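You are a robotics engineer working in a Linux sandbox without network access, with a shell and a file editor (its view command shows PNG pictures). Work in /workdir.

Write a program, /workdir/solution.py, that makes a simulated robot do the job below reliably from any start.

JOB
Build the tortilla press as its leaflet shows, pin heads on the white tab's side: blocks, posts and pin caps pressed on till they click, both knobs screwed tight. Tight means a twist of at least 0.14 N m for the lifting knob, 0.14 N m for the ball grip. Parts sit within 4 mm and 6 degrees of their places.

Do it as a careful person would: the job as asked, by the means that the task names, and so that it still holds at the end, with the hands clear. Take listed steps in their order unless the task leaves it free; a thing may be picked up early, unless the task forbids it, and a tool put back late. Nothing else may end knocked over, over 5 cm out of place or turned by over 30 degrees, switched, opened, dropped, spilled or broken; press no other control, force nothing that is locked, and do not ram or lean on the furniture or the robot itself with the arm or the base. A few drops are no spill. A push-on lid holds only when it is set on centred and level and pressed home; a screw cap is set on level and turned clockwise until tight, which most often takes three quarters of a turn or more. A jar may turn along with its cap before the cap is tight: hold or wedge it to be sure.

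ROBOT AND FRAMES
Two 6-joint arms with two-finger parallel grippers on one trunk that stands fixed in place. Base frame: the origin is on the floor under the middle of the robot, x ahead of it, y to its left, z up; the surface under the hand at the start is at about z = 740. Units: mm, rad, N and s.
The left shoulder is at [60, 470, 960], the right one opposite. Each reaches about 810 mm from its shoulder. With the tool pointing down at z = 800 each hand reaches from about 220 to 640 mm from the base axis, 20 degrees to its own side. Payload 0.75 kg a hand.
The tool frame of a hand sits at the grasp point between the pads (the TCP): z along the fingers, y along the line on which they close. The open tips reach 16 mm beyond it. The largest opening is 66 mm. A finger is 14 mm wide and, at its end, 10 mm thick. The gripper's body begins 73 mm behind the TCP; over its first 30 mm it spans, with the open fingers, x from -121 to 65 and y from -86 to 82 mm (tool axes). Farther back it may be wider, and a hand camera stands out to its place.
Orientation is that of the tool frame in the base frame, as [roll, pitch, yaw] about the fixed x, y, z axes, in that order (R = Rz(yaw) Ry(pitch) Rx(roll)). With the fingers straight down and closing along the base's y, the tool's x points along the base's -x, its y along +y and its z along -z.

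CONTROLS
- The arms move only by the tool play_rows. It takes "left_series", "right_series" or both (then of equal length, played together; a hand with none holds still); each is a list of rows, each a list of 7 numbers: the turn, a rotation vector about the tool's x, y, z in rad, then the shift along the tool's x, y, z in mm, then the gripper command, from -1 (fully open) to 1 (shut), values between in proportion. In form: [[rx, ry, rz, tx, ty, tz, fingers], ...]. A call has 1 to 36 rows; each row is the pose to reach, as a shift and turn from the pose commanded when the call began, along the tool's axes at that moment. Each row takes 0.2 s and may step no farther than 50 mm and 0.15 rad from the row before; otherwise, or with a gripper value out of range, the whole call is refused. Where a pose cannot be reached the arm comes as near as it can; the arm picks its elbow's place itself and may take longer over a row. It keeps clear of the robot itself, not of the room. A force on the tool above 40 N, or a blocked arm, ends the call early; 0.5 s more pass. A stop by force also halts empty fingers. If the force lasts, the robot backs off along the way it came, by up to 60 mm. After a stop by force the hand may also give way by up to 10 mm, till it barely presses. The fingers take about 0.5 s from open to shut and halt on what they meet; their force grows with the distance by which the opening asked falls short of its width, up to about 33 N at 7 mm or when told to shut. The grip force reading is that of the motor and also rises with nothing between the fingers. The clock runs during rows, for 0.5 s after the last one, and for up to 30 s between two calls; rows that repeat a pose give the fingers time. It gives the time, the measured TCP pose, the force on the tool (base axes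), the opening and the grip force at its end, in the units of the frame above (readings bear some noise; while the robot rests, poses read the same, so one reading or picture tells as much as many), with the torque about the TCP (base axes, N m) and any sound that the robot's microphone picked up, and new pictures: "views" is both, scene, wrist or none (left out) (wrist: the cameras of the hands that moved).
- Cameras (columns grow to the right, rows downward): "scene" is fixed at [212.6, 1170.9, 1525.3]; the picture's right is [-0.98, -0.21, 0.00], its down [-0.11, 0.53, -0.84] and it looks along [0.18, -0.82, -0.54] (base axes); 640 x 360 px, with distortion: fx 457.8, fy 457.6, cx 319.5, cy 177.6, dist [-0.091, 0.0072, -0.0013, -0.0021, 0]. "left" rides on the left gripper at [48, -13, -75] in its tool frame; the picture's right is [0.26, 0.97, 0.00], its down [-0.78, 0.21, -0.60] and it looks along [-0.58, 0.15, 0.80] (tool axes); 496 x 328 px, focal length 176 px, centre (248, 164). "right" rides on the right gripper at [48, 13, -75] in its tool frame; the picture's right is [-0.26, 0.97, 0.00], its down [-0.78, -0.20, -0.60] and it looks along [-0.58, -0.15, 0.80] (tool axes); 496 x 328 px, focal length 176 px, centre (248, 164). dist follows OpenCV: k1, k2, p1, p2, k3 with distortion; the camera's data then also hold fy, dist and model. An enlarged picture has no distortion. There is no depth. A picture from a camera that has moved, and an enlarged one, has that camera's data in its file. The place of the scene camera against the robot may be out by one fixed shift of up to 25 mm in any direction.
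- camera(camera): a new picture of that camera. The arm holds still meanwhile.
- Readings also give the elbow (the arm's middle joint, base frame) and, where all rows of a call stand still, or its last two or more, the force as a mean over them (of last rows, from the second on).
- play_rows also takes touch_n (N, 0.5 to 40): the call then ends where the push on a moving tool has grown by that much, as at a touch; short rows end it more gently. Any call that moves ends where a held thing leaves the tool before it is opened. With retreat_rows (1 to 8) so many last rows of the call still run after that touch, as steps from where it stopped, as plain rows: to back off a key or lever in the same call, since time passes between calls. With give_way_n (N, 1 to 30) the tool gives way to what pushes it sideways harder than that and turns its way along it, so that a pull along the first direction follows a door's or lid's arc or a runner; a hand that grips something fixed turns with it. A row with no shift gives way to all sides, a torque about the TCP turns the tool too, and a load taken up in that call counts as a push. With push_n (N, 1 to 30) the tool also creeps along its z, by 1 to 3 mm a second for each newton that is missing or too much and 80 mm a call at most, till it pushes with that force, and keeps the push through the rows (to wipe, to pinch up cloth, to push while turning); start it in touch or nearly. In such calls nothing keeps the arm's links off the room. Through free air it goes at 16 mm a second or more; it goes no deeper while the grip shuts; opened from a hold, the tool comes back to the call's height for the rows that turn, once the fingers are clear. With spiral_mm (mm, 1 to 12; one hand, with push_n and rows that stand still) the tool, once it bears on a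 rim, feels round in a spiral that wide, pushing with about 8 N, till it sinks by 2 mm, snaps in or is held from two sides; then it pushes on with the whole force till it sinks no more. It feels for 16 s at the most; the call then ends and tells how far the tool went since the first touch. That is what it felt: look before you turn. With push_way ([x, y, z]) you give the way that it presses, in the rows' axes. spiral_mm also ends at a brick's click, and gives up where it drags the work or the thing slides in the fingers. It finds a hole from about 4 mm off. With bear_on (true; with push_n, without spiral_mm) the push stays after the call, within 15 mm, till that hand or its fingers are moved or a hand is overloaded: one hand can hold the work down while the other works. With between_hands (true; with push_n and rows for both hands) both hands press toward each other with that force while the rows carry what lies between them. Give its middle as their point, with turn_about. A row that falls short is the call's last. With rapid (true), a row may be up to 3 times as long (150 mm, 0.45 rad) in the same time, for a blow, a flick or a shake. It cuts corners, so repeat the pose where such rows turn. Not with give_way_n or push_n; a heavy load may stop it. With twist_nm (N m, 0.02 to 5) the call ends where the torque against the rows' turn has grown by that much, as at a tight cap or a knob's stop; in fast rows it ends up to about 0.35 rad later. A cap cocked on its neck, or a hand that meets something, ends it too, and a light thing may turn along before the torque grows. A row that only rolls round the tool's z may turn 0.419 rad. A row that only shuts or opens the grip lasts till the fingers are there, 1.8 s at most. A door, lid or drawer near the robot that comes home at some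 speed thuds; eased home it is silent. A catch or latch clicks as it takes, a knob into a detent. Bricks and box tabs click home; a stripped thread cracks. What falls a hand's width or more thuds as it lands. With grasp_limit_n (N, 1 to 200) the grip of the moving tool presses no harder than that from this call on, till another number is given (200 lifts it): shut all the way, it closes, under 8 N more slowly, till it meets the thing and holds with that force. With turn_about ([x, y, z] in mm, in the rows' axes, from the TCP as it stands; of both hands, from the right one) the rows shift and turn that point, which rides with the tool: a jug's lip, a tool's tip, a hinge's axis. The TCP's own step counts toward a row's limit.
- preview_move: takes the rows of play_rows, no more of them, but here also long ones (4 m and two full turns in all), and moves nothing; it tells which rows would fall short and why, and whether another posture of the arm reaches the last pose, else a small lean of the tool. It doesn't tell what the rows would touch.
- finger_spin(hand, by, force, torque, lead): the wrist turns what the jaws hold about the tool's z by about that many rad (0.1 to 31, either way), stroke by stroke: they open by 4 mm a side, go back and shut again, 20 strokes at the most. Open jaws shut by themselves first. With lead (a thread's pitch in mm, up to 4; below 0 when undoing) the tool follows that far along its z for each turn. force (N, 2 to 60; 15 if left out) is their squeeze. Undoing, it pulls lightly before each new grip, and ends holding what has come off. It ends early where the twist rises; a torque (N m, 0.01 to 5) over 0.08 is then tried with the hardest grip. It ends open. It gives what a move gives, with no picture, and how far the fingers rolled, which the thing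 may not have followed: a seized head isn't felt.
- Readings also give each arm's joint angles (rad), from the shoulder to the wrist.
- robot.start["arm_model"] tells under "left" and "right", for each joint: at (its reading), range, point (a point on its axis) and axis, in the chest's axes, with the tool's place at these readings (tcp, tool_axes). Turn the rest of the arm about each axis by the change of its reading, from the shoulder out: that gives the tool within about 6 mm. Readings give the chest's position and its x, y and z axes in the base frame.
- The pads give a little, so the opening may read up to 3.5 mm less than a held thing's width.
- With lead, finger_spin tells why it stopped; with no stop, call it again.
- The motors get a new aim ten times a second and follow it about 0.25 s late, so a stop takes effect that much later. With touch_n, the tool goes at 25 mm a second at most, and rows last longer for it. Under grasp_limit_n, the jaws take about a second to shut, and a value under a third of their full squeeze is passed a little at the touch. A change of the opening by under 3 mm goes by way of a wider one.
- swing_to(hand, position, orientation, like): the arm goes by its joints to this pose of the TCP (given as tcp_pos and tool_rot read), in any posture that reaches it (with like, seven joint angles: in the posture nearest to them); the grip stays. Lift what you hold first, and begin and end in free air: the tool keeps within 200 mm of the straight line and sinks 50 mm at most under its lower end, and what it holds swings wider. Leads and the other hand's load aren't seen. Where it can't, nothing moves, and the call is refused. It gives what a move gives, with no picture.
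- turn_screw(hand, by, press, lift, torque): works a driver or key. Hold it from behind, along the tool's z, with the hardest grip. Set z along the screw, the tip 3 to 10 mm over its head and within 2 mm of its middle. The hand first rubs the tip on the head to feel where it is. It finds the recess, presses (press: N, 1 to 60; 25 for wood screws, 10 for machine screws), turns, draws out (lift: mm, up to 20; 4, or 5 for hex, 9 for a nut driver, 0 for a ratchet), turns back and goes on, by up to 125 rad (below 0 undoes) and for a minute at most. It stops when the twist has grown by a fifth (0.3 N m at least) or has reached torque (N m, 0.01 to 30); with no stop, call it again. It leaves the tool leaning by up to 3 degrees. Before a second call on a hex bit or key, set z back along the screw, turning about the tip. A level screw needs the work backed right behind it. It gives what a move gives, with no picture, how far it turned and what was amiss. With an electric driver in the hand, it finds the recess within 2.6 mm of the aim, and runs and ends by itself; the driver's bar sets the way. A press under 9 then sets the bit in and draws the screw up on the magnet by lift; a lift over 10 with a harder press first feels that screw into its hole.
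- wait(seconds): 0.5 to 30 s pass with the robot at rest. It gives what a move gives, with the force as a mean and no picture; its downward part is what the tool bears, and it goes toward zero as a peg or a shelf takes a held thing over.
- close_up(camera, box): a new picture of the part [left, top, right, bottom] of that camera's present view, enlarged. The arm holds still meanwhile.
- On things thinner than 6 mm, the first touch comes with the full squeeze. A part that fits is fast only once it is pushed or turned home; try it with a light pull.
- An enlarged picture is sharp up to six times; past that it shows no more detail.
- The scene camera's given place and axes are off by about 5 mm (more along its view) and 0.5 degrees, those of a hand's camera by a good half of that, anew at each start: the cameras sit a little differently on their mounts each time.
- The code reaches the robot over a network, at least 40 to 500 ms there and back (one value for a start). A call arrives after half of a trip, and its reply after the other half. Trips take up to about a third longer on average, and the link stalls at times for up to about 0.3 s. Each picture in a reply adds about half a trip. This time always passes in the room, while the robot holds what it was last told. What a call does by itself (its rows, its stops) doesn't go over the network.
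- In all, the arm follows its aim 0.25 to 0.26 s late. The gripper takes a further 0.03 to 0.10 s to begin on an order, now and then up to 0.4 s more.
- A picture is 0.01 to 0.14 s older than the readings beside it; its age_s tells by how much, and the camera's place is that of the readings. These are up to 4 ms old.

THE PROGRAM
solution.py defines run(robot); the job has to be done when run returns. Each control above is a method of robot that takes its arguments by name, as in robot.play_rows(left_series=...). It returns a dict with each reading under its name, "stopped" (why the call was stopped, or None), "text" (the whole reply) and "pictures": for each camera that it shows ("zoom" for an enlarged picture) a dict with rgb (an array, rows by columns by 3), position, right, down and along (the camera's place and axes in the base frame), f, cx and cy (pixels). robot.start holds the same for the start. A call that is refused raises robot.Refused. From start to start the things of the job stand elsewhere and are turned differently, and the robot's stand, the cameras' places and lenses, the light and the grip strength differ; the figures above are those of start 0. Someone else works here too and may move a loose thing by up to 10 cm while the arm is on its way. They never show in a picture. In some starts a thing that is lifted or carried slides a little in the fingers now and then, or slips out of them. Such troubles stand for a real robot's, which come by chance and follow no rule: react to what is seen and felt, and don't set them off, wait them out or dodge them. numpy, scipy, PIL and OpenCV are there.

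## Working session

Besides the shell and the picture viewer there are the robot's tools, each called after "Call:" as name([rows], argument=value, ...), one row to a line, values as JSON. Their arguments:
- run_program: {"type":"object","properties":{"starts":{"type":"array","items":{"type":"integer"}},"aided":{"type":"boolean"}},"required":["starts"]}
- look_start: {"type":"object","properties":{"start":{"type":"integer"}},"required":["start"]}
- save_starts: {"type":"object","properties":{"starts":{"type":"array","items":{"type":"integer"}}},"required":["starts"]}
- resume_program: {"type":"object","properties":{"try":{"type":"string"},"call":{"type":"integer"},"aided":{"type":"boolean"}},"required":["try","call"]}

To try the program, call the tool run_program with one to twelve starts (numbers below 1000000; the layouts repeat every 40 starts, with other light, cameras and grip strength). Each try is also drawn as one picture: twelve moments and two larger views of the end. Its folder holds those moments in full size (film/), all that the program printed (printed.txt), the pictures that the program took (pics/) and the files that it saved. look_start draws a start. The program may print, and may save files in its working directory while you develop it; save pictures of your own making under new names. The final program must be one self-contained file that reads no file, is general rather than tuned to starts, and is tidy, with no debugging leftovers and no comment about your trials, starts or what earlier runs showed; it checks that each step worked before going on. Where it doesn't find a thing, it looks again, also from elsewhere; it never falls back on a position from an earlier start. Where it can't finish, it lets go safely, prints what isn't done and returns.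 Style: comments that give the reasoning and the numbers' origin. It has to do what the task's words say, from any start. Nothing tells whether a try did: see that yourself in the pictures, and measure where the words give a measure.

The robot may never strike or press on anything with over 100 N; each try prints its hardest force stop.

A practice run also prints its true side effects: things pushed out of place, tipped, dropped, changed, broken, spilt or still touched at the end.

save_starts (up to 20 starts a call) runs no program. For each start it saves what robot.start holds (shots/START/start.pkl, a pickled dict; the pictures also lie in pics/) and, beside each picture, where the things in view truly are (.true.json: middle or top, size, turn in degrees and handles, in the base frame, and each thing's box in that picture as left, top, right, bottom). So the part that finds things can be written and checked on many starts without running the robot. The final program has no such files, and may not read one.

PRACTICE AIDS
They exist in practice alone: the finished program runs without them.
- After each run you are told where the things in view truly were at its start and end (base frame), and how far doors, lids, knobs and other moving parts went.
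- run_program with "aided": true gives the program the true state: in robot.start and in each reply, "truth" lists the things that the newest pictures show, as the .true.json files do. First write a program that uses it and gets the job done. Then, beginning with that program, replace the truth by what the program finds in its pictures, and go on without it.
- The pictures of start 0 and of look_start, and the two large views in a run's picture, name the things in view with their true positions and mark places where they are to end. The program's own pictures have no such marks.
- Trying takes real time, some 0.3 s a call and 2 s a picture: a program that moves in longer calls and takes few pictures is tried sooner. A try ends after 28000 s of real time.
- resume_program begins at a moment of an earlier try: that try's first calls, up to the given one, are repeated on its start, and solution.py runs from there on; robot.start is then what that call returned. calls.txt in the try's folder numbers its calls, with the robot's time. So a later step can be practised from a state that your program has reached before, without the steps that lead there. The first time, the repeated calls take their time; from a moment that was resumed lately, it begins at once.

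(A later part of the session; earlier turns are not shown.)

```bash
cd /workdir; cat src/i_find.py; cat dev/harness.py dev/mock.py dev/ed.py dev/load.py dev/an53.py tr.sh
```

```text
# ----------------------------------------------------------------------------------------------
# Finding things anywhere on the table
# ----------------------------------------------------------------------------------------------
# The kit, from large to small: what is found hides its colours from the search for the next.
KIT = ["base", "plate", "disc", "rest", "lever", "post", "post", "block", "block", "ball", "knob"]
# The rest has a groove for each pin and a hollow for each cap.
ON_REST = [("long pin", (-51, -33, 18)), ("short pin", (-17, -33, 18)), ("cap", (17, -7.5, 17)), ("cap", (51, -7.5, 17))]
# Where the cameras are aimed, from the table's corner. A picture shows a band of about 250 x 600 mm.
STATIONS = [(100, 140), (320, 140), (320, 360), (320, 630), (100, 630), (135, 360)]


class Ground:
    """The colours that a camera sees, drawn as a map of the table's plane with 1 mm to a cell.
    Beyond it lie the floor and the neighbouring kit."""
    SIZE = (532, 788)

    def __init__(self, arm, pictures):
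        self.eye, self.corner = arm.eye[:3, 3], arm.corner.copy()
        cells = np.stack(np.mgrid[:self.SIZE[0], :self.SIZE[1]], -1) + self.corner
        seen = apply(inv(arm.eye), np.dstack([cells, np.full(self.SIZE, TABLE)]))
        self.open, self.looks = np.zeros(self.SIZE, bool), {look: np.zeros(self.SIZE, np.float32) for look in LOOKS}
        for picture in pictures:
            pixels = picture.project(seen)
            inside = picture.inside(pixels) & (seen[..., 2] > 0)
            self.open |= inside
            for look, image in self.looks.items():
                image[inside] = picture.sample(picture.looks(look), pixels)[inside]
        # The fingers are grown by 4 mm, since their shape is only known well near the tips.
        coarse = apply(arm.mount.value, seen[::4, ::4].reshape(-1, 3))
        hidden = Shape(finger_pieces(arm.gap), margin=4).hides(coarse, arm.mount.value[:3, 3])
        self.open &= ~np.kron(hidden.reshape(seen[::4, ::4].shape[:2]), np.ones((4, 4), bool))

    def shadows(self, shape, pose):
        """The outline of each piece on the map (as column, row) and its colour, the lowest first."""
        found = []
        for piece in shape.pieces:
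            corners = apply(pose, piece.corners)
            flat = self.eye + (corners - self.eye) * (self.eye[2] - TABLE) / (self.eye[2] - corners[:, 2:])
            outline = cv2.convexHull(np.float32(flat[:, :2] - self.corner))[:, 0, ::-1]
            found.append((corners[:, 2].max(), outline, piece.radius, piece.colour or "steel"))
        return [entry[1:] for entry in sorted(found, key=lambda entry: entry[0])]

    def evidence(self, look, things):
        """From -1 to 1: how far each cell speaks for a new piece of that look. A part may have
        fallen onto the press, so that only takes away its own colours."""
        taken = np.uint8(~self.open)
        for thing in things:
            for outline, _, colour in self.shadows(thing.shape, thing.pose):
                if thing.root.kind != "base" or set(LOOKS[colour]) & set(LOOKS[look]) or look == "wood":
                    cv2.fillConvexPoly(taken, np.int32(outline), 1)
        return (2 * self.looks[look] - 1) * (cv2.dilate(taken, np.ones((7, 7))) == 0)

    def stands(self, cell, lay, shape, things):
        """Where a thing stands whose middle shows at a cell: on the press's plate or deck, or on the table."""
        middle, sight = apply(lay, shape.middle), np.r_[cell + self.corner, TABLE] - self.eye
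        for level in (FEET + DECK + 20, FEET + DECK, 0):
            point = self.eye + sight * (middle[2] + level - self.eye[2]) / sight[2]
            under = np.array([[*point[:2], TABLE + level - 3]])
            if not level or shape.reach < 120 and any(thing.shape.distance(apply(inv(thing.pose), under)) < 0 for thing in things
                                                      if thing.kind in ("base", "plate")):
                return point - middle

    def proposals(self, shape, lays, period, things):
        """Places where a shape covers its own colours and has others round it, the best first, each
        with the poses that suit it. The outline is tried in all turns round the thickest patches of
        its colour. The score is 1.5 at best; a part that is half hidden still gets 0.55."""
        cell = int(np.clip(shape.reach / 20, 1, 4))
        half, slack = int((1.6 * shape.reach + 8) / cell), int((0.4 * shape.reach + 10) / cell)
        main, maps = shape.pieces[0].colour or "steel", {}
        for look in {piece.colour or "steel" for piece in shape.pieces}:
            small = cv2.resize(self.evidence(look, things), None, fx=1 / cell, fy=1 / cell, interpolation=cv2.INTER_AREA)
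            maps[look] = np.pad(small, half + slack)
        heat = cv2.GaussianBlur(np.maximum(maps[main], 0), (0, 0), 0.4 * shape.reach / cell)
        heat, found = np.ascontiguousarray(heat[half + slack:-half - slack, half + slack:-half - slack]), []
        for _ in range(6):
            row, column = np.unravel_index(np.argmax(heat), heat.shape)
            if heat[row, column] < 0.04:
                break
            cv2.circle(heat, (int(column), int(row)), int(1.5 * slack), 0, -1)
            seed, size = cell * np.array([row, column]), 2 * (half + slack) + 1
            for lay in lays:
                place, tries = self.stands(seed, lay, shape, things), []
                upright = abs(lay[2, 2]) > 0.9
                for yaw in np.arange(0, period if upright else 2 * np.pi, min(10 / shape.reach, 0.3)):
                    pose = moved(turn(yaw * Z) @ lay, place)
                    score = sum(cv2.matchTemplate(maps[look][row:row + size, column:column + size], weights, cv2.TM_CCORR)
                                for look, weights in self.template(shape, pose, seed, cell, half, main).items())
                    best = np.unravel_index(np.argmax(score), score.shape)
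                    scale = 1 - (apply(pose, shape.middle)[2] - TABLE) / (self.eye[2] - TABLE)
                    tries.append((score[best], moved(pose, np.r_[scale * cell * (np.array(best) - slack), 0])))
                found += [entry for entry in tries if entry[0] > 0.55]
        places = []
        for _, pose in sorted(found, key=lambda entry: -entry[0]):
            poses = next((poses for poses in places
                          if np.linalg.norm(apply(pose, shape.middle) - apply(poses[0], shape.middle)) < shape.reach / 2), None)
            if poses is None:
                places.append([pose])
            elif all(np.linalg.norm(rotvec(inv(other) @ pose)) > (0.5 if period <= np.pi else 1.0) for other in poses):
                poses.append(pose)
        return places

    def template(self, shape, pose, seed, cell, half, main):
        """Weights by look: they add up to 1 inside the outline, and to -0.5 in a band round it."""
        labels, looks = np.zeros((2 * half + 1,) * 2, np.uint8), [None, main]
        for outline, radius, colour in self.shadows(shape, pose):
            looks += [colour] * (colour not in looks)
            outline = np.int32(16 * ((outline - seed[::-1]) / cell + half))
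            cv2.fillConvexPoly(labels, outline, looks.index(colour), shift=4)
        band = (cv2.dilate(labels, np.ones((2 * (5 // cell) + 3,) * 2)) > 0) & (labels == 0)
        weights = {look: np.float32((labels == k) / np.count_nonzero(labels)) for k, look in enumerate(looks) if k}
        weights[main] -= np.float32(band / (2 * band.sum()))
        return weights


class Finder:
    def __init__(self, world):
        self.world = world
        self.missing = [Thing(world.belief, kind, np.eye(4), np.eye(6)) for kind in KIT]
        self.riders = [Thing(world.belief, kind, shift(*place) @ ACROSS, spread_of([0.7, 0.7, 1.5], [1.5, 1, 0.1]))
                       for kind, place in ON_REST]
        for part in self.riders:
            part.holder = self.missing[KIT.index("rest")]
        self.base, self.ready, self.hints = self.missing[0], [], {}

    def survey(self):
        """The base is large and its edges are straight, so it tells each camera how it is tilted.
        That comes first; then the table's edges can be measured, and the small parts placed."""
        world, (left, right) = self.world, self.world.arms
        for y in (130, 280, -20):
            if self.base in self.missing and world.overlook((390, y, TABLE), 330, [left]):
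                self.get_ready(left)
                self.find_corner(left)
                self.scan(left, [self.base])
        if self.base in self.missing:
            raise Trouble("the base can't be found")
        if right not in self.ready:
            self.find_corner(left)
            self.scan(left, self.missing)
            world.overlook((*world.corner + (110, 170), TABLE), 330, [right])
            self.get_ready(right)
            world.see(right, self.base)
            self.scan(right, self.missing)
            self.find_corner(right, axes=[1])
        self.search()

    def get_ready(self, arm):
        if arm not in self.ready:
            arm.tint = table_tint(arm.shoot().rgb)
            self.world.find_fingers(arm)
            self.ready.append(arm)

    def find_corner(self, arm, axes=(0, 1)):
        """The table's corner is where the quarter plane begins that holds most of the table's colour
        and least of others. The parts hide much of the table, so other colours count for less."""
        picture, cells = arm.shoot(), np.stack(np.mgrid[560:120:-3, 400:-420:-3], -1)
        seen = apply(inv(arm.eye), np.dstack([cells, np.full(cells.shape[:2], TABLE)]))
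        pixels = picture.project(seen)
        votes = (picture.sample(picture.looks("table"), pixels) - 0.25) * picture.inside(pixels) * (seen[..., 2] > 0)
        votes *= picture.sample(picture.looks("black"), pixels) < 0.5
        best = np.argmax(votes.cumsum(0).cumsum(1))
        self.world.corner[list(axes)] = cells.reshape(-1, 2)[best, list(axes)]

    def lose(self, thing):
        """A thing is not where it was; it takes along what rides on it."""
        thing.ride_on(None)
        self.riders += [part for part in self.world.things if part.root is thing and part is not thing]
        self.world.things = [other for other in self.world.things if other.root is not thing]
        self.missing.append(thing)
        self.hints[thing] = thing.middle

    def search(self, fallen=False):
        """Looks for all that is missing: where it was last or nearly seen, then all over the table,
        then from other sides, and at last for parts that lie askew."""
        world = self.world
        for count, (heading, step) in enumerate([(0, 0), (50, 45), (-50, -45)]):
            places = [(self.hints[thing][:2], 260, heading + more)
                      for thing in self.missing if thing in self.hints for more in (0, 90)]
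            places += [(world.corner + station + (step / 2, step), 330, heading) for station in STATIONS]
            for place, distance, turned in places:
                arm = self.missing and world.overlook((*place, TABLE), distance, world.arms, turned)
                if arm:
                    self.scan(arm, self.missing, fallen or count > 0, count > 1)
        if self.missing:
            raise Trouble("can't find the " + ", ".join(thing.kind for thing in self.missing))

    def outfit(self, thing):
        """A thing's shape with all that rides on it."""
        shape = thing.shape
        for part in self.riders:
            if part.root is thing:
                shape = shape.joined(part.shape, inv(thing.pose) @ part.pose)
        return shape

    def scan(self, arm, things, fallen=False, leaning=False):
        """Looks for some things from where the hand is."""
        pictures = [arm.enlarge(np.array([left * arm.lens.width, 0]), 0.5) for left in (0, 0.25, 0.5)] if things else []
        ground, failed = None, set()
        for thing in list(things):
            if thing.kind in failed:
                continue
            # Each find tells more of where the camera is, so the map is drawn anew.
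            ground, shape = ground or Ground(arm, pictures), self.outfit(thing)
            period = 0.01 if thing.kind in ROUND else np.pi if thing.kind in ("block", "post") else 2 * np.pi
            places = ground.proposals(shape, LAYS[thing.kind][:None if fallen else 1], period, self.world.things)
            if any(self.confirm(arm, thing, shape, poses[:6 if fallen else 3], leaning) for poses in places[:3]):
                ground = None
            else:
                failed.add(thing.kind)

    def confirm(self, arm, thing, shape, poses, leaning):
        """Takes a close look at one place, where a thing may lie in any of these poses. Colours
        hardly tell one end from the other, so its dowels, stud or tab have to. A plain box needs
        more support, since the floor's boards and the leaflet's lines give it some."""
        # Plate and lever may lie askew on the base, so the base is told by its own edges.
        riders = [part for part in self.riders if part.root is thing]
        shape, hiding = (thing.shape, riders) if thing is self.base else (shape, [])
        world, guesses, middle = self.world, [], shift(*shape.middle)

        def put(pose, shifts):
            thing.place.reset(pose, 0 * np.eye(6))
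            thing.loosen([shifts, shifts, 6 if leaning else 0.5], [10, 10, 6] if leaning else [0.3, 0.3, 5])

        for pose in poses:
            put(pose, 4)
            guesses.append((pose, world.expect(arm, thing)[2]))
        k, fit = world.best_of(arm, thing, shape, arm.shoot(apply(poses[0], shape.corners), 14), guesses, hiding)
        plain, pose = thing.kind in ("block", "post"), arm.eye @ fit.pose
        if fit.support < least_support(thing.kind) or (apply(pose, shape.middle)[:2] < world.corner + 3).any():
            return False
        self.hints[thing] = apply(pose, shape.pieces[0].middle)
        if fit.support < 0.68 if plain else fit.details < 0.35 and thing.kind not in ROUND:
            return False
        # It lies flat on what it lies on; what the picture says otherwise is an error of the arm.
        step = difference(poses[k] @ middle, pose @ middle)
        level = frame(rot(step[5] * Z) @ poses[k][:3, :3], apply(poses[k], shape.middle) + step[:3] * [1, 1, 0])
        put(level @ inv(middle), 15)
        world.things += [thing] + riders
        if not world.see(arm, thing, start=pose):
            del world.things[-1 - len(riders):]
            return False
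        self.missing.remove(thing)
        self.riders = [part for part in self.riders if part not in riders]
        return True
"""Development harness: loads src/ as module prog, traces it, and keeps checkpoints."""
import sys,os,types,time,pickle,glob,functools,traceback
sys.path[:0]=['/workdir/dev','/workdir']
import numpy as np, cv2, load
cv2.setNumThreads(1)
np.set_printoptions(precision=2,suppress=True,linewidth=220)
P=types.ModuleType('prog'); sys.modules['prog']=P; load.load(P.__dict__)
< truncated lines 251-296 >
...append(dict(kind=kind,pics=[(p.n,p.tint,p.side) for p in pics],guess=guess,pose=f.pose,spread=spread,found=found,support=f.support,gap=[a.gap for a in S.world.arms if a.side==pics[0].side][0],bl=[(kind_of(s),T) for s,T in bl[:1]]+[(kind_of(s),T) for s,T in bl[1:] if kind_of(s)!='fingers']))
    for name in ('see','find_fingers','best_of'):
        def wrap(f,name):
            def g(self,*a,**k):
                S.last=None; r=f(self,*a,**k); what=a[1] if len(a)>1 else None
                if name=='best_of': report(r[1],f'best {r[0]}/{len(a[4])}',what)
                elif S.last: report(S.last,'ok' if r else 'FAIL',what)
                return r
            return g
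        setattr(P.World,name,wrap(getattr(P.World,name),name))
def short(x):
    if isinstance(x,P.Arm): return x.side
    if isinstance(x,P.Thing): return f'{x.kind}{x.place.slot.start//6}'
    if isinstance(x,np.ndarray) and x.shape==(4,4): return f'{x[:3,3].round(1)}z{x[:3,2].round(2)}'
    if isinstance(x,(float,np.floating)): return f'{x:.2f}'
    if isinstance(x,(list,tuple)): return '('+' '.join(short(v) for v in x[:4])+')'
    if isinstance(x,(int,str,bool,np.bool_,np.ndarray)) or x is None: return str(x)
    return type(x).__name__
def trace(cls,*names):
    for name in names:
        if not hasattr(cls,name): continue
        def wrap(f,name):
            def g(self,*a,**k):
                log(name,short(self) if isinstance(self,P.Arm) else '',*map(short,a),*[f'{x}={short(y)}' for x,y in k.items()]); S.depth+=1
                try: r=f(self,*a,**k)
                except Exception as e: log('!!',repr(e)[:200],'' if isinstance(e,P.Trouble) else traceback.format_exc(limit=-3)); raise
                finally: S.depth-=1
                if r is not None and r is not True: log(' =',short(r))
                return r
            return g
        setattr(cls,name,wrap(getattr(cls,name),name))
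def trace_close_in():
    f=P.Arm.close_in; m=P.Arm.miss
    def miss(self,*a):
        r=m(self,*a); S.misses.append(r); return r
    def g(self,goal,*a,**k):
        S.misses=[]; r=f(self,goal,*a,**k)
        log('close_in',self.side,short(goal),r,' '.join(f'{np.linalg.norm(np.cross(x[:3],a[0])):.1f}/{x[:3]@a[0]:.1f}/{np.linalg.norm(x[3:])/P.DEG:.1f}' for x in S.misses),S.misses[-1][:3].round(1) if S.misses else '','trim',(self.trims[self.ways,range(6)]*1000).round(0),'F',self.force); return r
    S.misses=[]; P.Arm.miss=miss; P.Arm.close_in=g
NAMES={'press base':'base','hinge block':'block','lever post':'post','pressing disc':'disc','top plate':'plate','press lever':'lever','long pin':'long pin','short pin':'short pin','pin cap':'cap','lifting knob':'knob','ball grip':'ball','pin rest':'rest'}
def true_pose(t):
    kind=NAMES[t['name']]; s=P.SHAPES[kind]; R=P.rot(t['yaw']*P.DEG*P.Z); c=np.array(t['centre'],float)
    if t['tilt']>45: R=R@P.rot(np.pi/2*P.X)
    lo=np.min([p.low for p in s.pieces],0); hi=np.max([p.high for p in s.pieces],0)
    T=P.frame(R,c-R@((lo+hi)/2))
    if t['tilt']<3 and t['foot_top_z'][0]<742: T[2,3]=742 if kind=='base' else 740
    return kind,T
def cheat(J,start):
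    """things from the saved truth of this start"""
    import json
    d={}; w,F=J.world,J.finder
    for c in ('scene','left','right'):
        for t in json.load(open(f'/workdir/shots/{start}/pics/000_{c}.true.json'))['things']: d[t['name'],tuple(t['centre'])]=t
    d.update(S.truth)
    for t in d.values():
        if t['name'] in NAMES and NAMES[t['name']] in P.KIT:
            kind,T=true_pose(t); thing=next(x for x in F.missing if x.kind==kind); F.missing.remove(thing); w.things.append(thing)
            thing.place.reset(T,P.carried(P.spread_of([2,2,.4],[.2,.2,2]),P.frame(T[:3,:3])))
    w.things+=F.riders; F.riders=[]; assert not F.missing,[x.kind for x in F.missing]
def start_no(): return int(os.getcwd().rsplit('start',1)[1].split('_')[0])
def finish():
    pickle.dump(S.fits,open('fits.pkl','wb')); pickle.dump(getattr(S,'moves',[]),open('moves.pkl','wb')); print('calls',S.n,'clock',S.clock,'real',round(time.time()-S.t0),'cpu',round(time.process_time()))
def checkpoint(obj,name=''):
    w=S.world; r=w.link.robot; rep=w.link.reply; w.link.robot=None; w.link.reply=None
    pickle.dump(obj,open(f'ck_{S.n}.pkl','wb')); w.link.robot=r; w.link.reply=rep; log('== checkpoint',S.n,name)
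def restore(robot,run,n):
    obj=pickle.load(open(f'/workdir/runs/{run}/ck_{n}.pkl','rb')); w=S.world=getattr(obj,'world',obj)
    w.link.robot=Proxy(robot); w.link.reply=robot.start; S.n=n; return obj
def snap(arm,name,points=None,margin=30):
    p=arm.shoot(points,margin); os.makedirs('ov',exist_ok=True); cv2.imwrite(f'ov/{S.n:04d}_{name}.jpg',p.rgb[...,::-1]); return p
def truth(*kinds):
    return [(NAMES[t['name']],t['centre'],t['yaw'],t['tilt'],t['foot_top_z'],{k:v for k,v in t.items() if k not in('name','centre','yaw','tilt','foot_top_z','size','box')}) for t in S.now if NAMES.get(t['name']) in kinds]
def state(arm):
    c=arm.angles(arm.command); f=arm.angles(arm.felt_command); r=arm.link.reply
    return f"F {arm.force.round(1)} inst {r[arm.side+'_wrist_force']} T {r[arm.side+'_torque']} cmd-q-sag {((c-arm.q-P.Posture(arm,arm.q).sag())*1000).round(0)} felt-cmd {((f-c)*1000).round(0)} gap {arm.gap}"
def off(f):
    return f'miss {f.miss().round(1)} turn {(P.own_difference(f.host.pose@f.seat,f.part.pose)[3:]/P.DEG).round(1)}'
def trace_all():
    trace_fits(); trace_close_in(); trace(P.World,'travel','overlook'); trace(P.Hands,'grasp','let_go','set_down','enter','line_up','true_up','reach','screw','withdraw'); trace(P.Job,'thread','push_home','slide_press','slide_true','recover','look_again','review','press_again')
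    trace(P.Finder,'search','lose'); trace(P.Planner,'stroke','slide')
    S.moves=[]; play=P.Arm.play
    def play2(self,poses,**k):
        q0=self.q; c=self.angles(np.array([self.command]+self.rows(poses))); r=play(self,poses,**k)
        S.moves.append(dict(n=S.n,side=self.side,q0=q0,q=self.q,cmd=c,load=self.load and self.load.kind,ok=r,opt=k,F=self.force,strain=self.strain,by=sys._getframe(1).f_code.co_name)); return r
    P.Arm.play=play2
    g=P.Arm.glide
    def glide(self,goal,*a,**k):
        r=g(self,goal,*a,**k); f=self.fitting
        log('glide',self.side,short(goal),'left',P.difference(self.pose,goal)[:3].round(1),'F',self.force,off(f) if f and f.part is self.held else ''); return r
    P.Arm.glide=glide
    lp=P.Link.play
    def lplay(self,moves,**k):
        r=lp(self,moves,**k); by=[x.name for x in traceback.extract_stack()]
        if len(moves)>1: log('both',[(a.side,a.force,a.pose[:3,3].round(1)) for a in moves],*[off(a.fitting) for a in moves if a.held])
        elif 'tighten' in by or 'roll' in by:
            a=next(iter(moves)); log('roll q6',round(a.q[5],3),'cmd',round(a.angles(a.command)[5],3),'twist',round(a.twist,2),'gap',a.gap,'z',a.pose[2,3].round(1),'F',a.force)
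        return r
    P.Link.play=lplay
    lv=P.Hands.leave
    def leave(self,f,*a,**k): lv(self,f,*a,**k); log('left',f.part.kind,off(f),truth(f.part.kind,'base'))
    P.Hands.leave=leave
    sf=P.Arm.set_fingers
    def set_fingers(self,o,*a,**k): sf(self,o,*a,**k); log('fingers',self.side,round(o,1),'gap',self.gap)
    P.Arm.set_fingers=set_fingers
    pl=P.Planner.plan
    def plan(self,part,*a,**k):
        t=time.process_time(); r0=pl(self,part,*a,**k); r=r0[1:]; lean=lambda h:round(np.arccos(min(1,-(h.pose@h.grip.pose)[2,2]))/P.DEG)
        if np.isinf(r0[0]): log('plan',short(part),'inf'); return r0
        log('plan',short(part),f'{r0[0]:.1f}',r[0].arm.side,'width',r[0].grip.width,'slant'*(r[0].grip is not r[0].grip.square),f'{r[0].cost:.1f}/{lean(r[0])} > {r[1].cost:.1f}/{lean(r[1])}',short(r[1].pose),r[2],f'cpu {time.process_time()-t:.1f}'); return r0
    P.Planner.plan=plan
    for name in ('survey','upright','disc','plate','pin','knob','lever','cap','finish'):
        def wrap(f,name):
            def g(self,*a):
                log('#### step',name,*a)
                try: f(self,*a)
                except Exception as e: log('#### TROUBLE',repr(e),' < '.join(f'{x.name}:{x.lineno}' for x in traceback.extract_tb(e.__traceback__)[::-1] if 'src' in x.filename)); raise
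                if name=='survey': log('corner',self.world.corner); errors()
            return g
        setattr(P.Job,name,wrap(getattr(P.Job,name),name))
    ji=P.Job.__init__
    def jinit(self,r): ji(self,r); S.job=self; S.world=self.world
    P.Job.__init__=jinit
    cf=P.Finder.confirm
    def confirm(self,arm,thing,*a):
        r=cf(self,arm,thing,*a)
        if r: log('FOUND',thing.kind,thing.middle.round(1),short(thing.pose),'yaw',round(P.yaw_of(thing.pose)/P.DEG,1))
        return r
    P.Finder.confirm=confirm
def errors():
    for t in S.world.things:
        c=[true_pose(x)[1] for x in S.truth.values() if NAMES.get(x['name'])==t.kind]
        if c and t.holder is None:
            T=min(c,key=lambda T:np.linalg.norm(T[:3,3]-t.pose[:3,3])); log('  error',t.kind,(t.pose[:3,3]-T[:3,3]).round(1),round(P.wrap(P.yaw_of(t.pose)-P.yaw_of(T),np.pi)/P.DEG,1))
"""A kinematic stand-in for the robot, with perfect sight: finds slips of the pen and planning failures."""
import sys; sys.path.insert(0,'/workdir/dev')
from harness import *
from prog import *
from scipy.spatial.transform import Rotation
class Refused(Exception): pass
class Mock:
    Refused=Refused
    def __init__(s,n): s.start=pickle.load(open(f'/workdir/shots/{n}/start.pkl','rb')); s.r={k:v for k,v in s.start.items() if k!='pictures'}; s.cmd={}; s.done=set(); s.turned=0; s.width=0
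    def play_rows(s,**k):
        r=dict(s.r,text='',stopped=None)
        for a in S.world.arms:
            rows=k.get(a.side+'_series')
            if not rows: continue
            assert len(rows)<=36; R=np.array([[0]*6+[0]]+rows)
            T=[nudged(a.command,np.r_[x[3:6],x[:3]]) for x in R]
            for A,B in zip(T,T[1:]):
                d=own_difference(A,B); assert np.linalg.norm(d[:3])<=50 and (np.linalg.norm(d[3:])<=.15 or np.abs(d[:5]).max()<1e-4 and abs(d[5])<.419),d
            c=a.angles(T[-1]); q=c-a.sag(c); q=c-a.sag(q)-(2*a.ways-1)*Posture(a,q).friction(); t=Posture(a,q).tool
            for x in T:
                c=a.angles(x)
                if c[2]<.25 or abs(c[5])>3.1 or abs(c[3])>2.05 or c[4]>2.2: log('OUT OF REACH',a.side,x[:3,3],c); break
            r[a.side+'_tcp_pos']=t[:3,3]; r[a.side+'_tool_rot']=Rotation.from_matrix(t[:3,:3]).as_euler('xyz')
            names=[x.name for x in traceback.extract_stack()]
            r[a.side+'_finger_gap']=a.opening if a.opening else (S.take.grip.width-.5 if a.held or 'grasp' in names or 'screw' in names else 0)
            r[a.side+'_torque']=[0,0,0]; r[a.side+'_wrist_force']=[0,0,0]
            if 'screw' in names:
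                if 'twist_nm' in k: s.turned+=abs(R[-1][2])
                if s.turned>19: r[a.side+'_torque']=[0,0,.3]
            else: s.turned=0
            f=a.fitting
            if f and f.part not in s.done and a.held is f.part and (f.part.kind in('block','post') and f.short()<2 or sum('series' in x for x in k)==2): s.done.add(f.part); r['text']='heard: snap'
        r['clock']=s.r['clock']+.2*len(next(v for x,v in k.items() if 'series' in x))+.6; s.r=r; return r
    def close_up(s,camera,box): return dict(pictures=dict(zoom=s.start['pictures'][camera]),text='')
if __name__=='__main__':
    World.see=lambda *a,**k:True; World.find_fingers=lambda *a:True
    def survey(J): cheat(J,n); a=J.world.arms[1]; a.tint=table_tint(a.shoot().rgb); J.finder.find_corner(a); print('corner',J.world.corner,'base',J.base.pose[:2,3]); J.surveyed=True
    Job.survey=survey; trace_all()
    g=Hands.straddle
    def straddle(self,part,take): S.take=take; return g(self,part,take)
    Hands.straddle=straddle
    os.makedirs('/tmp/mock',exist_ok=True)
    for n in map(int,sys.argv[1:]):
        S.truth={}; S.world=None; S.n=0; S.log=open(f'/tmp/mock/{n}.txt','w',buffering=1); t=time.time()
        try: run(Proxy(Mock(n))); print(n,S.n,round(S.clock),'cpu',round(time.time()-t),flush=True)
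        except Exception: print(n); traceback.print_exc(limit=-5)
def sub(p,*pairs):
    p='/workdir/'+p; s=open(p).read()
    for a,b in zip(pairs[::2],pairs[1::2]):
        assert s.count(a)==1,(p,a,s.count(a)); s=s.replace(a,b)
    open(p,'w').write(s)
def cut(p,a,b,new):
    p='/workdir/'+p; s=open(p).read(); i=s.index(a); j=s.index(b,i+1) if b else len(s); open(p,'w').write(s[:i]+new+s[j:])
"""Loads the source sections into one namespace, as the built program has them."""
import glob,os
def source(upto='z'):
    return '\n\n'.join(open(f).read() for f in sorted(glob.glob('/workdir/src/*.py')) if os.path.basename(f)[0]<=upto)
def load(ns,upto='z'):
    for f in sorted(glob.glob('/workdir/src/*.py')):
        if os.path.basename(f)[0]<=upto: exec(compile(open(f).read(),f,'exec'),ns)
from mock import *
def assembled(n,corner=None):
    S.truth={}; S.log=open('/dev/null','w'); J=Job(Proxy(Mock(n))); S.world=J.world; cheat(J,n); w=J.world
    a=w.arms[1]; a.tint=table_tint(a.shoot().rgb); J.finder.find_corner(a)
    for k,(kind,seat) in enumerate(UPRIGHT_SEATS):
        p=w.all(kind)[0]; w.things.remove(p); p.holder=J.base; p.place.reset(seat,0*np.eye(6)); J.uprights[k]=p
    J.mount()
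    def put(kind,holder,seat): p=w.all(kind)[0]; p.holder=holder; p.place.reset(seat,0*np.eye(6)); return p
    put('disc',J.base,DISC_SEAT); pl=put('plate',J.base,PLATE_SEAT); put('lever',J.base,LEVER_SEAT); put('knob',pl,shift(*PLATE_STUD))
    for k in PIN_LENGTH: put(k,J.base,PIN_SEATS[k])
    return J
if __name__=='__main__':
    for n in range(20):
        J=assembled(n); w=J.world; print(n,'corner',w.corner,'base',J.base.pose[:2,3].round(),round(yaw_of(J.base.pose)/DEG),'rest',w.all('rest')[0].pose[:2,3].round(),'ball',w.all('ball')[0].pose[:2,3].round(),end=' ')
        print([round(float(Capping(J.planner,J.fitted(k),J.loose('cap')[0]).costs(J.base.pose)),1) for k in PIN_LENGTH])
    J=assembled(0)
    for kind in PIN_LENGTH:
        C=Capping(J.planner,J.fitted(kind),J.loose('cap')[0]); sx=PIN_SEATS[kind][0,3]
        for yaw in (-120,-105,-90,-75,-60,-45,45,60,75,90,105,120):
            out=''
            for y in range(0,241,30):
                poses=np.array([frame(rot(yaw*DEG*Z),(x,y,742))@shift(-sx) for x in range(320,441,30)])
                c=C.costs(poses); out+=' '+'/'.join('--' if not np.isfinite(v) else f'{v:2.0f}' for v in c[[0,2,4]])+' '
            print(kind[:5],f'{yaw:4d}',out)
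#!/bin/bash
# compact trace: tr.sh run first last  (F=1: all fits)
awk -v a=${2:-0} -v b=${3:-99999} '$1>=a && $1<=b' runs/$1/trace.txt | { if [ -z "$F" ]; then grep -Ev "fit .* ok sup .* sur [0-2]\.|  = |pick |line_up|let_go|fetch |leave "; else cat; fi; } | sed -E 's/^ *([0-9]+) +[0-9.]+ /\1 /; s/ sd \[.*//; s/ trim \[[^]]*\]//; s/\]z\[[^]]*\]/]/g; s/ True//; s/ +/ /g; s/\[ /[/g; s/ \]/]/g; s/\. / /g; s/\.\]/]/g; s/\.0([],])/\1/g; s/, \{\}//g; s/, /,/g' | cut -c1-${W:-200}
```

```bash
cd /workdir; sed -n 7,56p dev/harness.py | cut -c1-420; for s in 0 2 3 5 8 12 14 18; do echo "== $s"; grep '####' runs/030_start$s/trace.txt | grep -v '#### step' | cut -c1-170 | head -14; done
```

```text
P=types.ModuleType('prog'); sys.modules['prog']=P; load.load(P.__dict__)
S=types.SimpleNamespace(n=0,clock=0,log=None,truth={},now=[],world=None,depth=0,fits=[],t0=time.time())
def log(*a):
    if S.log is None: S.log=open('trace.txt','w',buffering=1)
    print(f'{S.n:4d} {S.clock:6.1f} '+' '*S.depth+' '.join(str(x) for x in a),file=S.log)
class Proxy:
    def __init__(s,robot): s.r=robot; s.start=robot.start; s.Refused=robot.Refused; s.take(robot.start)
    def take(s,r):
        S.clock=r.get('clock',S.clock)
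        if r.get('truth'):
            S.now=r['truth']
            held=[a.held.kind for a in S.world.arms if a.held] if S.world else []
            for t in r['truth']:
                key=t['name'],tuple(t['centre']); old=S.truth.get(key)
                if S.world and t['name'] in NAMES and NAMES[t['name']] not in held and (old is None and any(k[0]==key[0] for k in S.truth) or old and old['tilt']!=t['tilt']):
                    log('   truth',NAMES[t['name']],t['centre'],t['yaw'],t['tilt'],t['foot_top_z'])
                S.truth[key]=t
    def __getattr__(s,name):
        f=getattr(s.r,name)
        def call(**k):
            S.n+=1; r=f(**k); s.take(r)
            extra=[l for l in r['text'].split('\n') if l and not l.startswith(('left_','right_','clock','chest','truth','left joints allow','right joints allow'))] if 'clock' in r else []
            if extra or name not in('play_rows','close_up'): log('  >',name,{a:b for a,b in k.items() if 'series' not in a},' | '.join(extra)[:400])
            return r
        return call
def overlay(pic,shape,poses,blockers):
    im=pic.rgb.copy()
    for pose,col in zip(poses,[(255,0,255),(0,255,0)]):
        o=P.Outline(pic,shape,pose,blockers,spacing=4 if col[0]==0 else 9,most=1500)
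        for (u,v) in o.pixels: cv2.circle(im,(int(u*16),int(v*16)),10,col,-1,cv2.LINE_AA,4)
    return im
def kind_of(shape): return next((k for k,v in P.SHAPES.items() if v is shape),None) or next((t.kind for t in S.world.things if t.shape is shape),'fingers')
def trace_fits():
    enl=P.Arm.enlarge
    def enl2(self,*a,**k):
        p=enl(self,*a,**k); p.n=S.n; p.tint=self.tint; p.side=self.side; return p
    P.Arm.enlarge=enl2
    init=P.Fit.__init__
    def init2(self,pictures,shape,guess,spread,blockers=(),*a,**k):
        init(self,pictures,shape,guess,spread,blockers,*a,**k); self.args=(pictures,shape,guess,spread,blockers); S.last=self
    P.Fit.__init__=init2
    def report(f,found,what):
        pics,shape,guess,spread,bl=f.args; kind=what.kind if what else 'fingers'; d=P.own_difference(guess,f.pose)
        log(f'fit {kind} {found} sup {f.support:.2f} sur {f.surprise:.1f} det {f.details:.2f} n {f.count} d {d[:3].round(1)} {(d[3:]/P.DEG).round(1)} sd {np.sqrt(np.diag(f.spread))[:3]} {(np.sqrt(np.diag(f.spread))[3:]/P.DEG).round(1)}')
        os.makedirs('ov',exist_ok=True)
        for p in pics: cv2.imwrite(f'ov/{p.n:04d}_{kind.replace(" ","")}.jpg',overlay(p,shape,[guess,f.pose],bl)[...,::-1])
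        S.fits.append(dict(kind=kind,pics=[(p.n,p.tint,p.side) for p in pics],guess=guess,pose=f.pose,spread=spread,found=found,support=f.support,gap=[a.gap for a in S.world.arms if a.side==pics[0].side][0],bl=[(kind_of(s),T) for s,T in bl[:1]]+[(kind_of(s),T) for s,T in bl[1:] if kind_of(s)!='fingers']))
    for name in ('see','find_fingers','best_of'):
        def wrap(f,name):
            def g(self,*a,**k):
== 0
 254  398.4 #### TROUBLE Trouble('the long pin is not where it was') spot:51 < straddle:68 < grasp:75 < pick:90 < fetch:138 < thread:257 < pin:247
 508  848.8 #### TROUBLE Trouble('the lever has slid in the fingers') check_load:122 < look_at:197 < true_up:244 < slide_true:239 < pin:246
 600 1003.8 #### TROUBLE Trouble('the base is not where it was') see_work:193 < look_at:196 < slide_press:354 < cap:360
== 2
 268  471.7 #### TROUBLE Trouble('the plate has slid in the fingers') check_load:122 < enter:230 < plate:213
 322  565.7 #### TROUBLE Trouble('the plate is not where it was') spot:51 < leave:258 < plate:215
 357  618.0 #### TROUBLE Trouble('the plate is not where it was') spot:51 < leave:258 < slide_true:240 < pin:246
 554 1068.4 #### TROUBLE Trouble('no hand can take the lever to its place') fetch:136 < bring:160 < lever:219
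 558 1073.5 #### TROUBLE Trouble('no hand can take the lever to its place') fetch:136 < bring:160 < lever:219
 562 1078.5 #### TROUBLE Trouble('no hand can take the lever to its place') fetch:136 < bring:160 < lever:219
 566 1083.6 #### TROUBLE Trouble('no hand can take the lever to its place') fetch:136 < bring:160 < lever:219
 570 1088.5 #### TROUBLE Trouble('no hand can take the lever to its place') fetch:136 < bring:160 < lever:219
 574 1093.5 #### TROUBLE Trouble('no hand can take the lever to its place') fetch:136 < bring:160 < lever:219
 578 1098.6 #### TROUBLE Trouble('no hand can take the lever to its place') fetch:136 < bring:160 < lever:219
 582 1103.6 #### TROUBLE Trouble('no hand can take the lever to its place') fetch:136 < bring:160 < lever:219
== 3
 312  458.5 #### TROUBLE Trouble('the long pin is not where it was') spot:51 < straddle:68 < grasp:75 < pick:90 < fetch:138 < thread:257 < pin:247
 325  483.1 #### TROUBLE Trouble('the long pin is not where it was') spot:51 < straddle:68 < grasp:75 < pick:90 < fetch:138 < thread:257 < pin:247
 721 1156.7 #### TROUBLE Trouble('the base is not where it was') see_work:193 < leave:257 < slide_press:355 < cap:360
== 5
 238  313.9 #### TROUBLE Trouble('the plate has slid in the fingers') check_load:122 < enter:230 < plate:213
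 252  337.6 #### TROUBLE Trouble('the plate is not where it was') spot:51 < straddle:62 < grasp:75 < pick:90 < fetch:138 < bring:160 < plate:207
 473  677.9 #### TROUBLE Trouble('the plate is not where it was') spot:51 < straddle:62 < grasp:75 < slide_true:237 < knob:303
 726 1124.2 #### TROUBLE Trouble('the base is not where it was') see_work:193 < look_at:196 < slide_press:354 < cap:360
== 8
 250  311.6 #### TROUBLE Trouble('the plate has slid in the fingers') check_load:122 < look_at:197 < enter:236 < plate:213
 495  632.0 #### TROUBLE Trouble('the plate is not where it was') spot:51 < leave:258 < slide_true:240 < knob:303
 725 1006.1 #### TROUBLE Trouble("something is in the hand's way") close_in:253 < straddle:67 < grasp:75 < pick:90 < fetch:138 < thread:257 < pin:247
 834 1163.0 #### TROUBLE Trouble("something is in the hand's way") close_in:253 < reach:273 < cap:367
 872 1230.6 #### TROUBLE Trouble("something is in the hand's way") close_in:253 < reach:271 < cap:367
 910 1297.3 #### TROUBLE Trouble("something is in the hand's way") close_in:253 < reach:271 < cap:367
 968 1405.8 #### TROUBLE Trouble('the plate is not where it was') spot:51 < straddle:62 < grasp:75 < slide_press:342 < cap:360
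 994 1444.8 #### TROUBLE Trouble('the plate is not where it was') spot:51 < leave:258 < slide_press:355 < cap:360
== 12
 120  191.4 #### TROUBLE Trouble('the block is not where it was') spot:51 < straddle:62 < grasp:75 < pick:90 < fetch:138 < bring:160 < upright:169
 262  451.2 #### TROUBLE Trouble('the plate is not where it was') spot:51 < leave:258 < plate:215
 472  906.9 #### TROUBLE Trouble('the fingers missed the knob') roll:289 < screw:319 < knob:317
 625 1166.8 #### TROUBLE Trouble('the lever is not where it was') spot:51 < straddle:62 < grasp:75 < slide_true:237 < pin:246
 791 1467.7 #### TROUBLE Trouble("something is in the hand's way") close_in:253 < straddle:69 < grasp:75 < pick:90 < fetch:138 < cap:362
 803 1489.7 #### TROUBLE Trouble("something is in the hand's way") close_in:253 < straddle:69 < grasp:75 < pick:90 < fetch:138 < cap:362
 816 1514.2 #### TROUBLE Trouble("something is in the hand's way") close_in:253 < straddle:69 < grasp:75 < pick:90 < fetch:138 < cap:362
 826 1533.0 #### TROUBLE Trouble("something is in the hand's way") close_in:253 < straddle:67 < grasp:75 < pick:90 < fetch:138 < cap:362
 846 1569.2 #### TROUBLE Trouble("something is in the hand's way") close_in:253 < line_up:203 < cap:365
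 876 1624.4 #### TROUBLE Trouble("something is in the hand's way") close_in:253 < line_up:203 < cap:365
 916 1700.9 #### TROUBLE Trouble("something is in the hand's way") close_in:253 < enter:221 < cap:370
 948 1762.3 #### TROUBLE Trouble("something is in the hand's way") close_in:253 < line_up:203 < cap:365
== 14
== 18
 581  907.5 #### TROUBLE ValueError('zero-size array to reduction operation minimum which has no identity') costs:394 < slide:306 < slide_press:334 < cap:360
 587  912.7 #### TROUBLE ValueError('zero-size array to reduction operation minimum which has no identity') costs:394 < slide:306 < slide_press:334 < cap:360
 593  917.9 #### TROUBLE ValueError('zero-size array to reduction operation minimum which has no identity') costs:394 < slide:306 < slide_press:334 < cap:360
 599  923.1 #### TROUBLE ValueError('zero-size array to reduction operation minimum which has no identity') costs:394 < slide:306 < slide_press:334 < cap:360
 605  928.2 #### TROUBLE ValueError('zero-size array to reduction operation minimum which has no identity') costs:394 < slide:306 < slide_press:334 < cap:360
 611  933.4 #### TROUBLE ValueError('zero-size array to reduction operation minimum which has no identity') costs:394 < slide:306 < slide_press:334 < cap:360
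 617  938.6 #### TROUBLE ValueError('zero-size array to reduction operation minimum which has no identity') costs:394 < slide:306 < slide_press:334 < cap:360
 623  944.0 #### TROUBLE ValueError('zero-size array to reduction operation minimum which has no identity') costs:394 < slide:306 < slide_press:334 < cap:360
```

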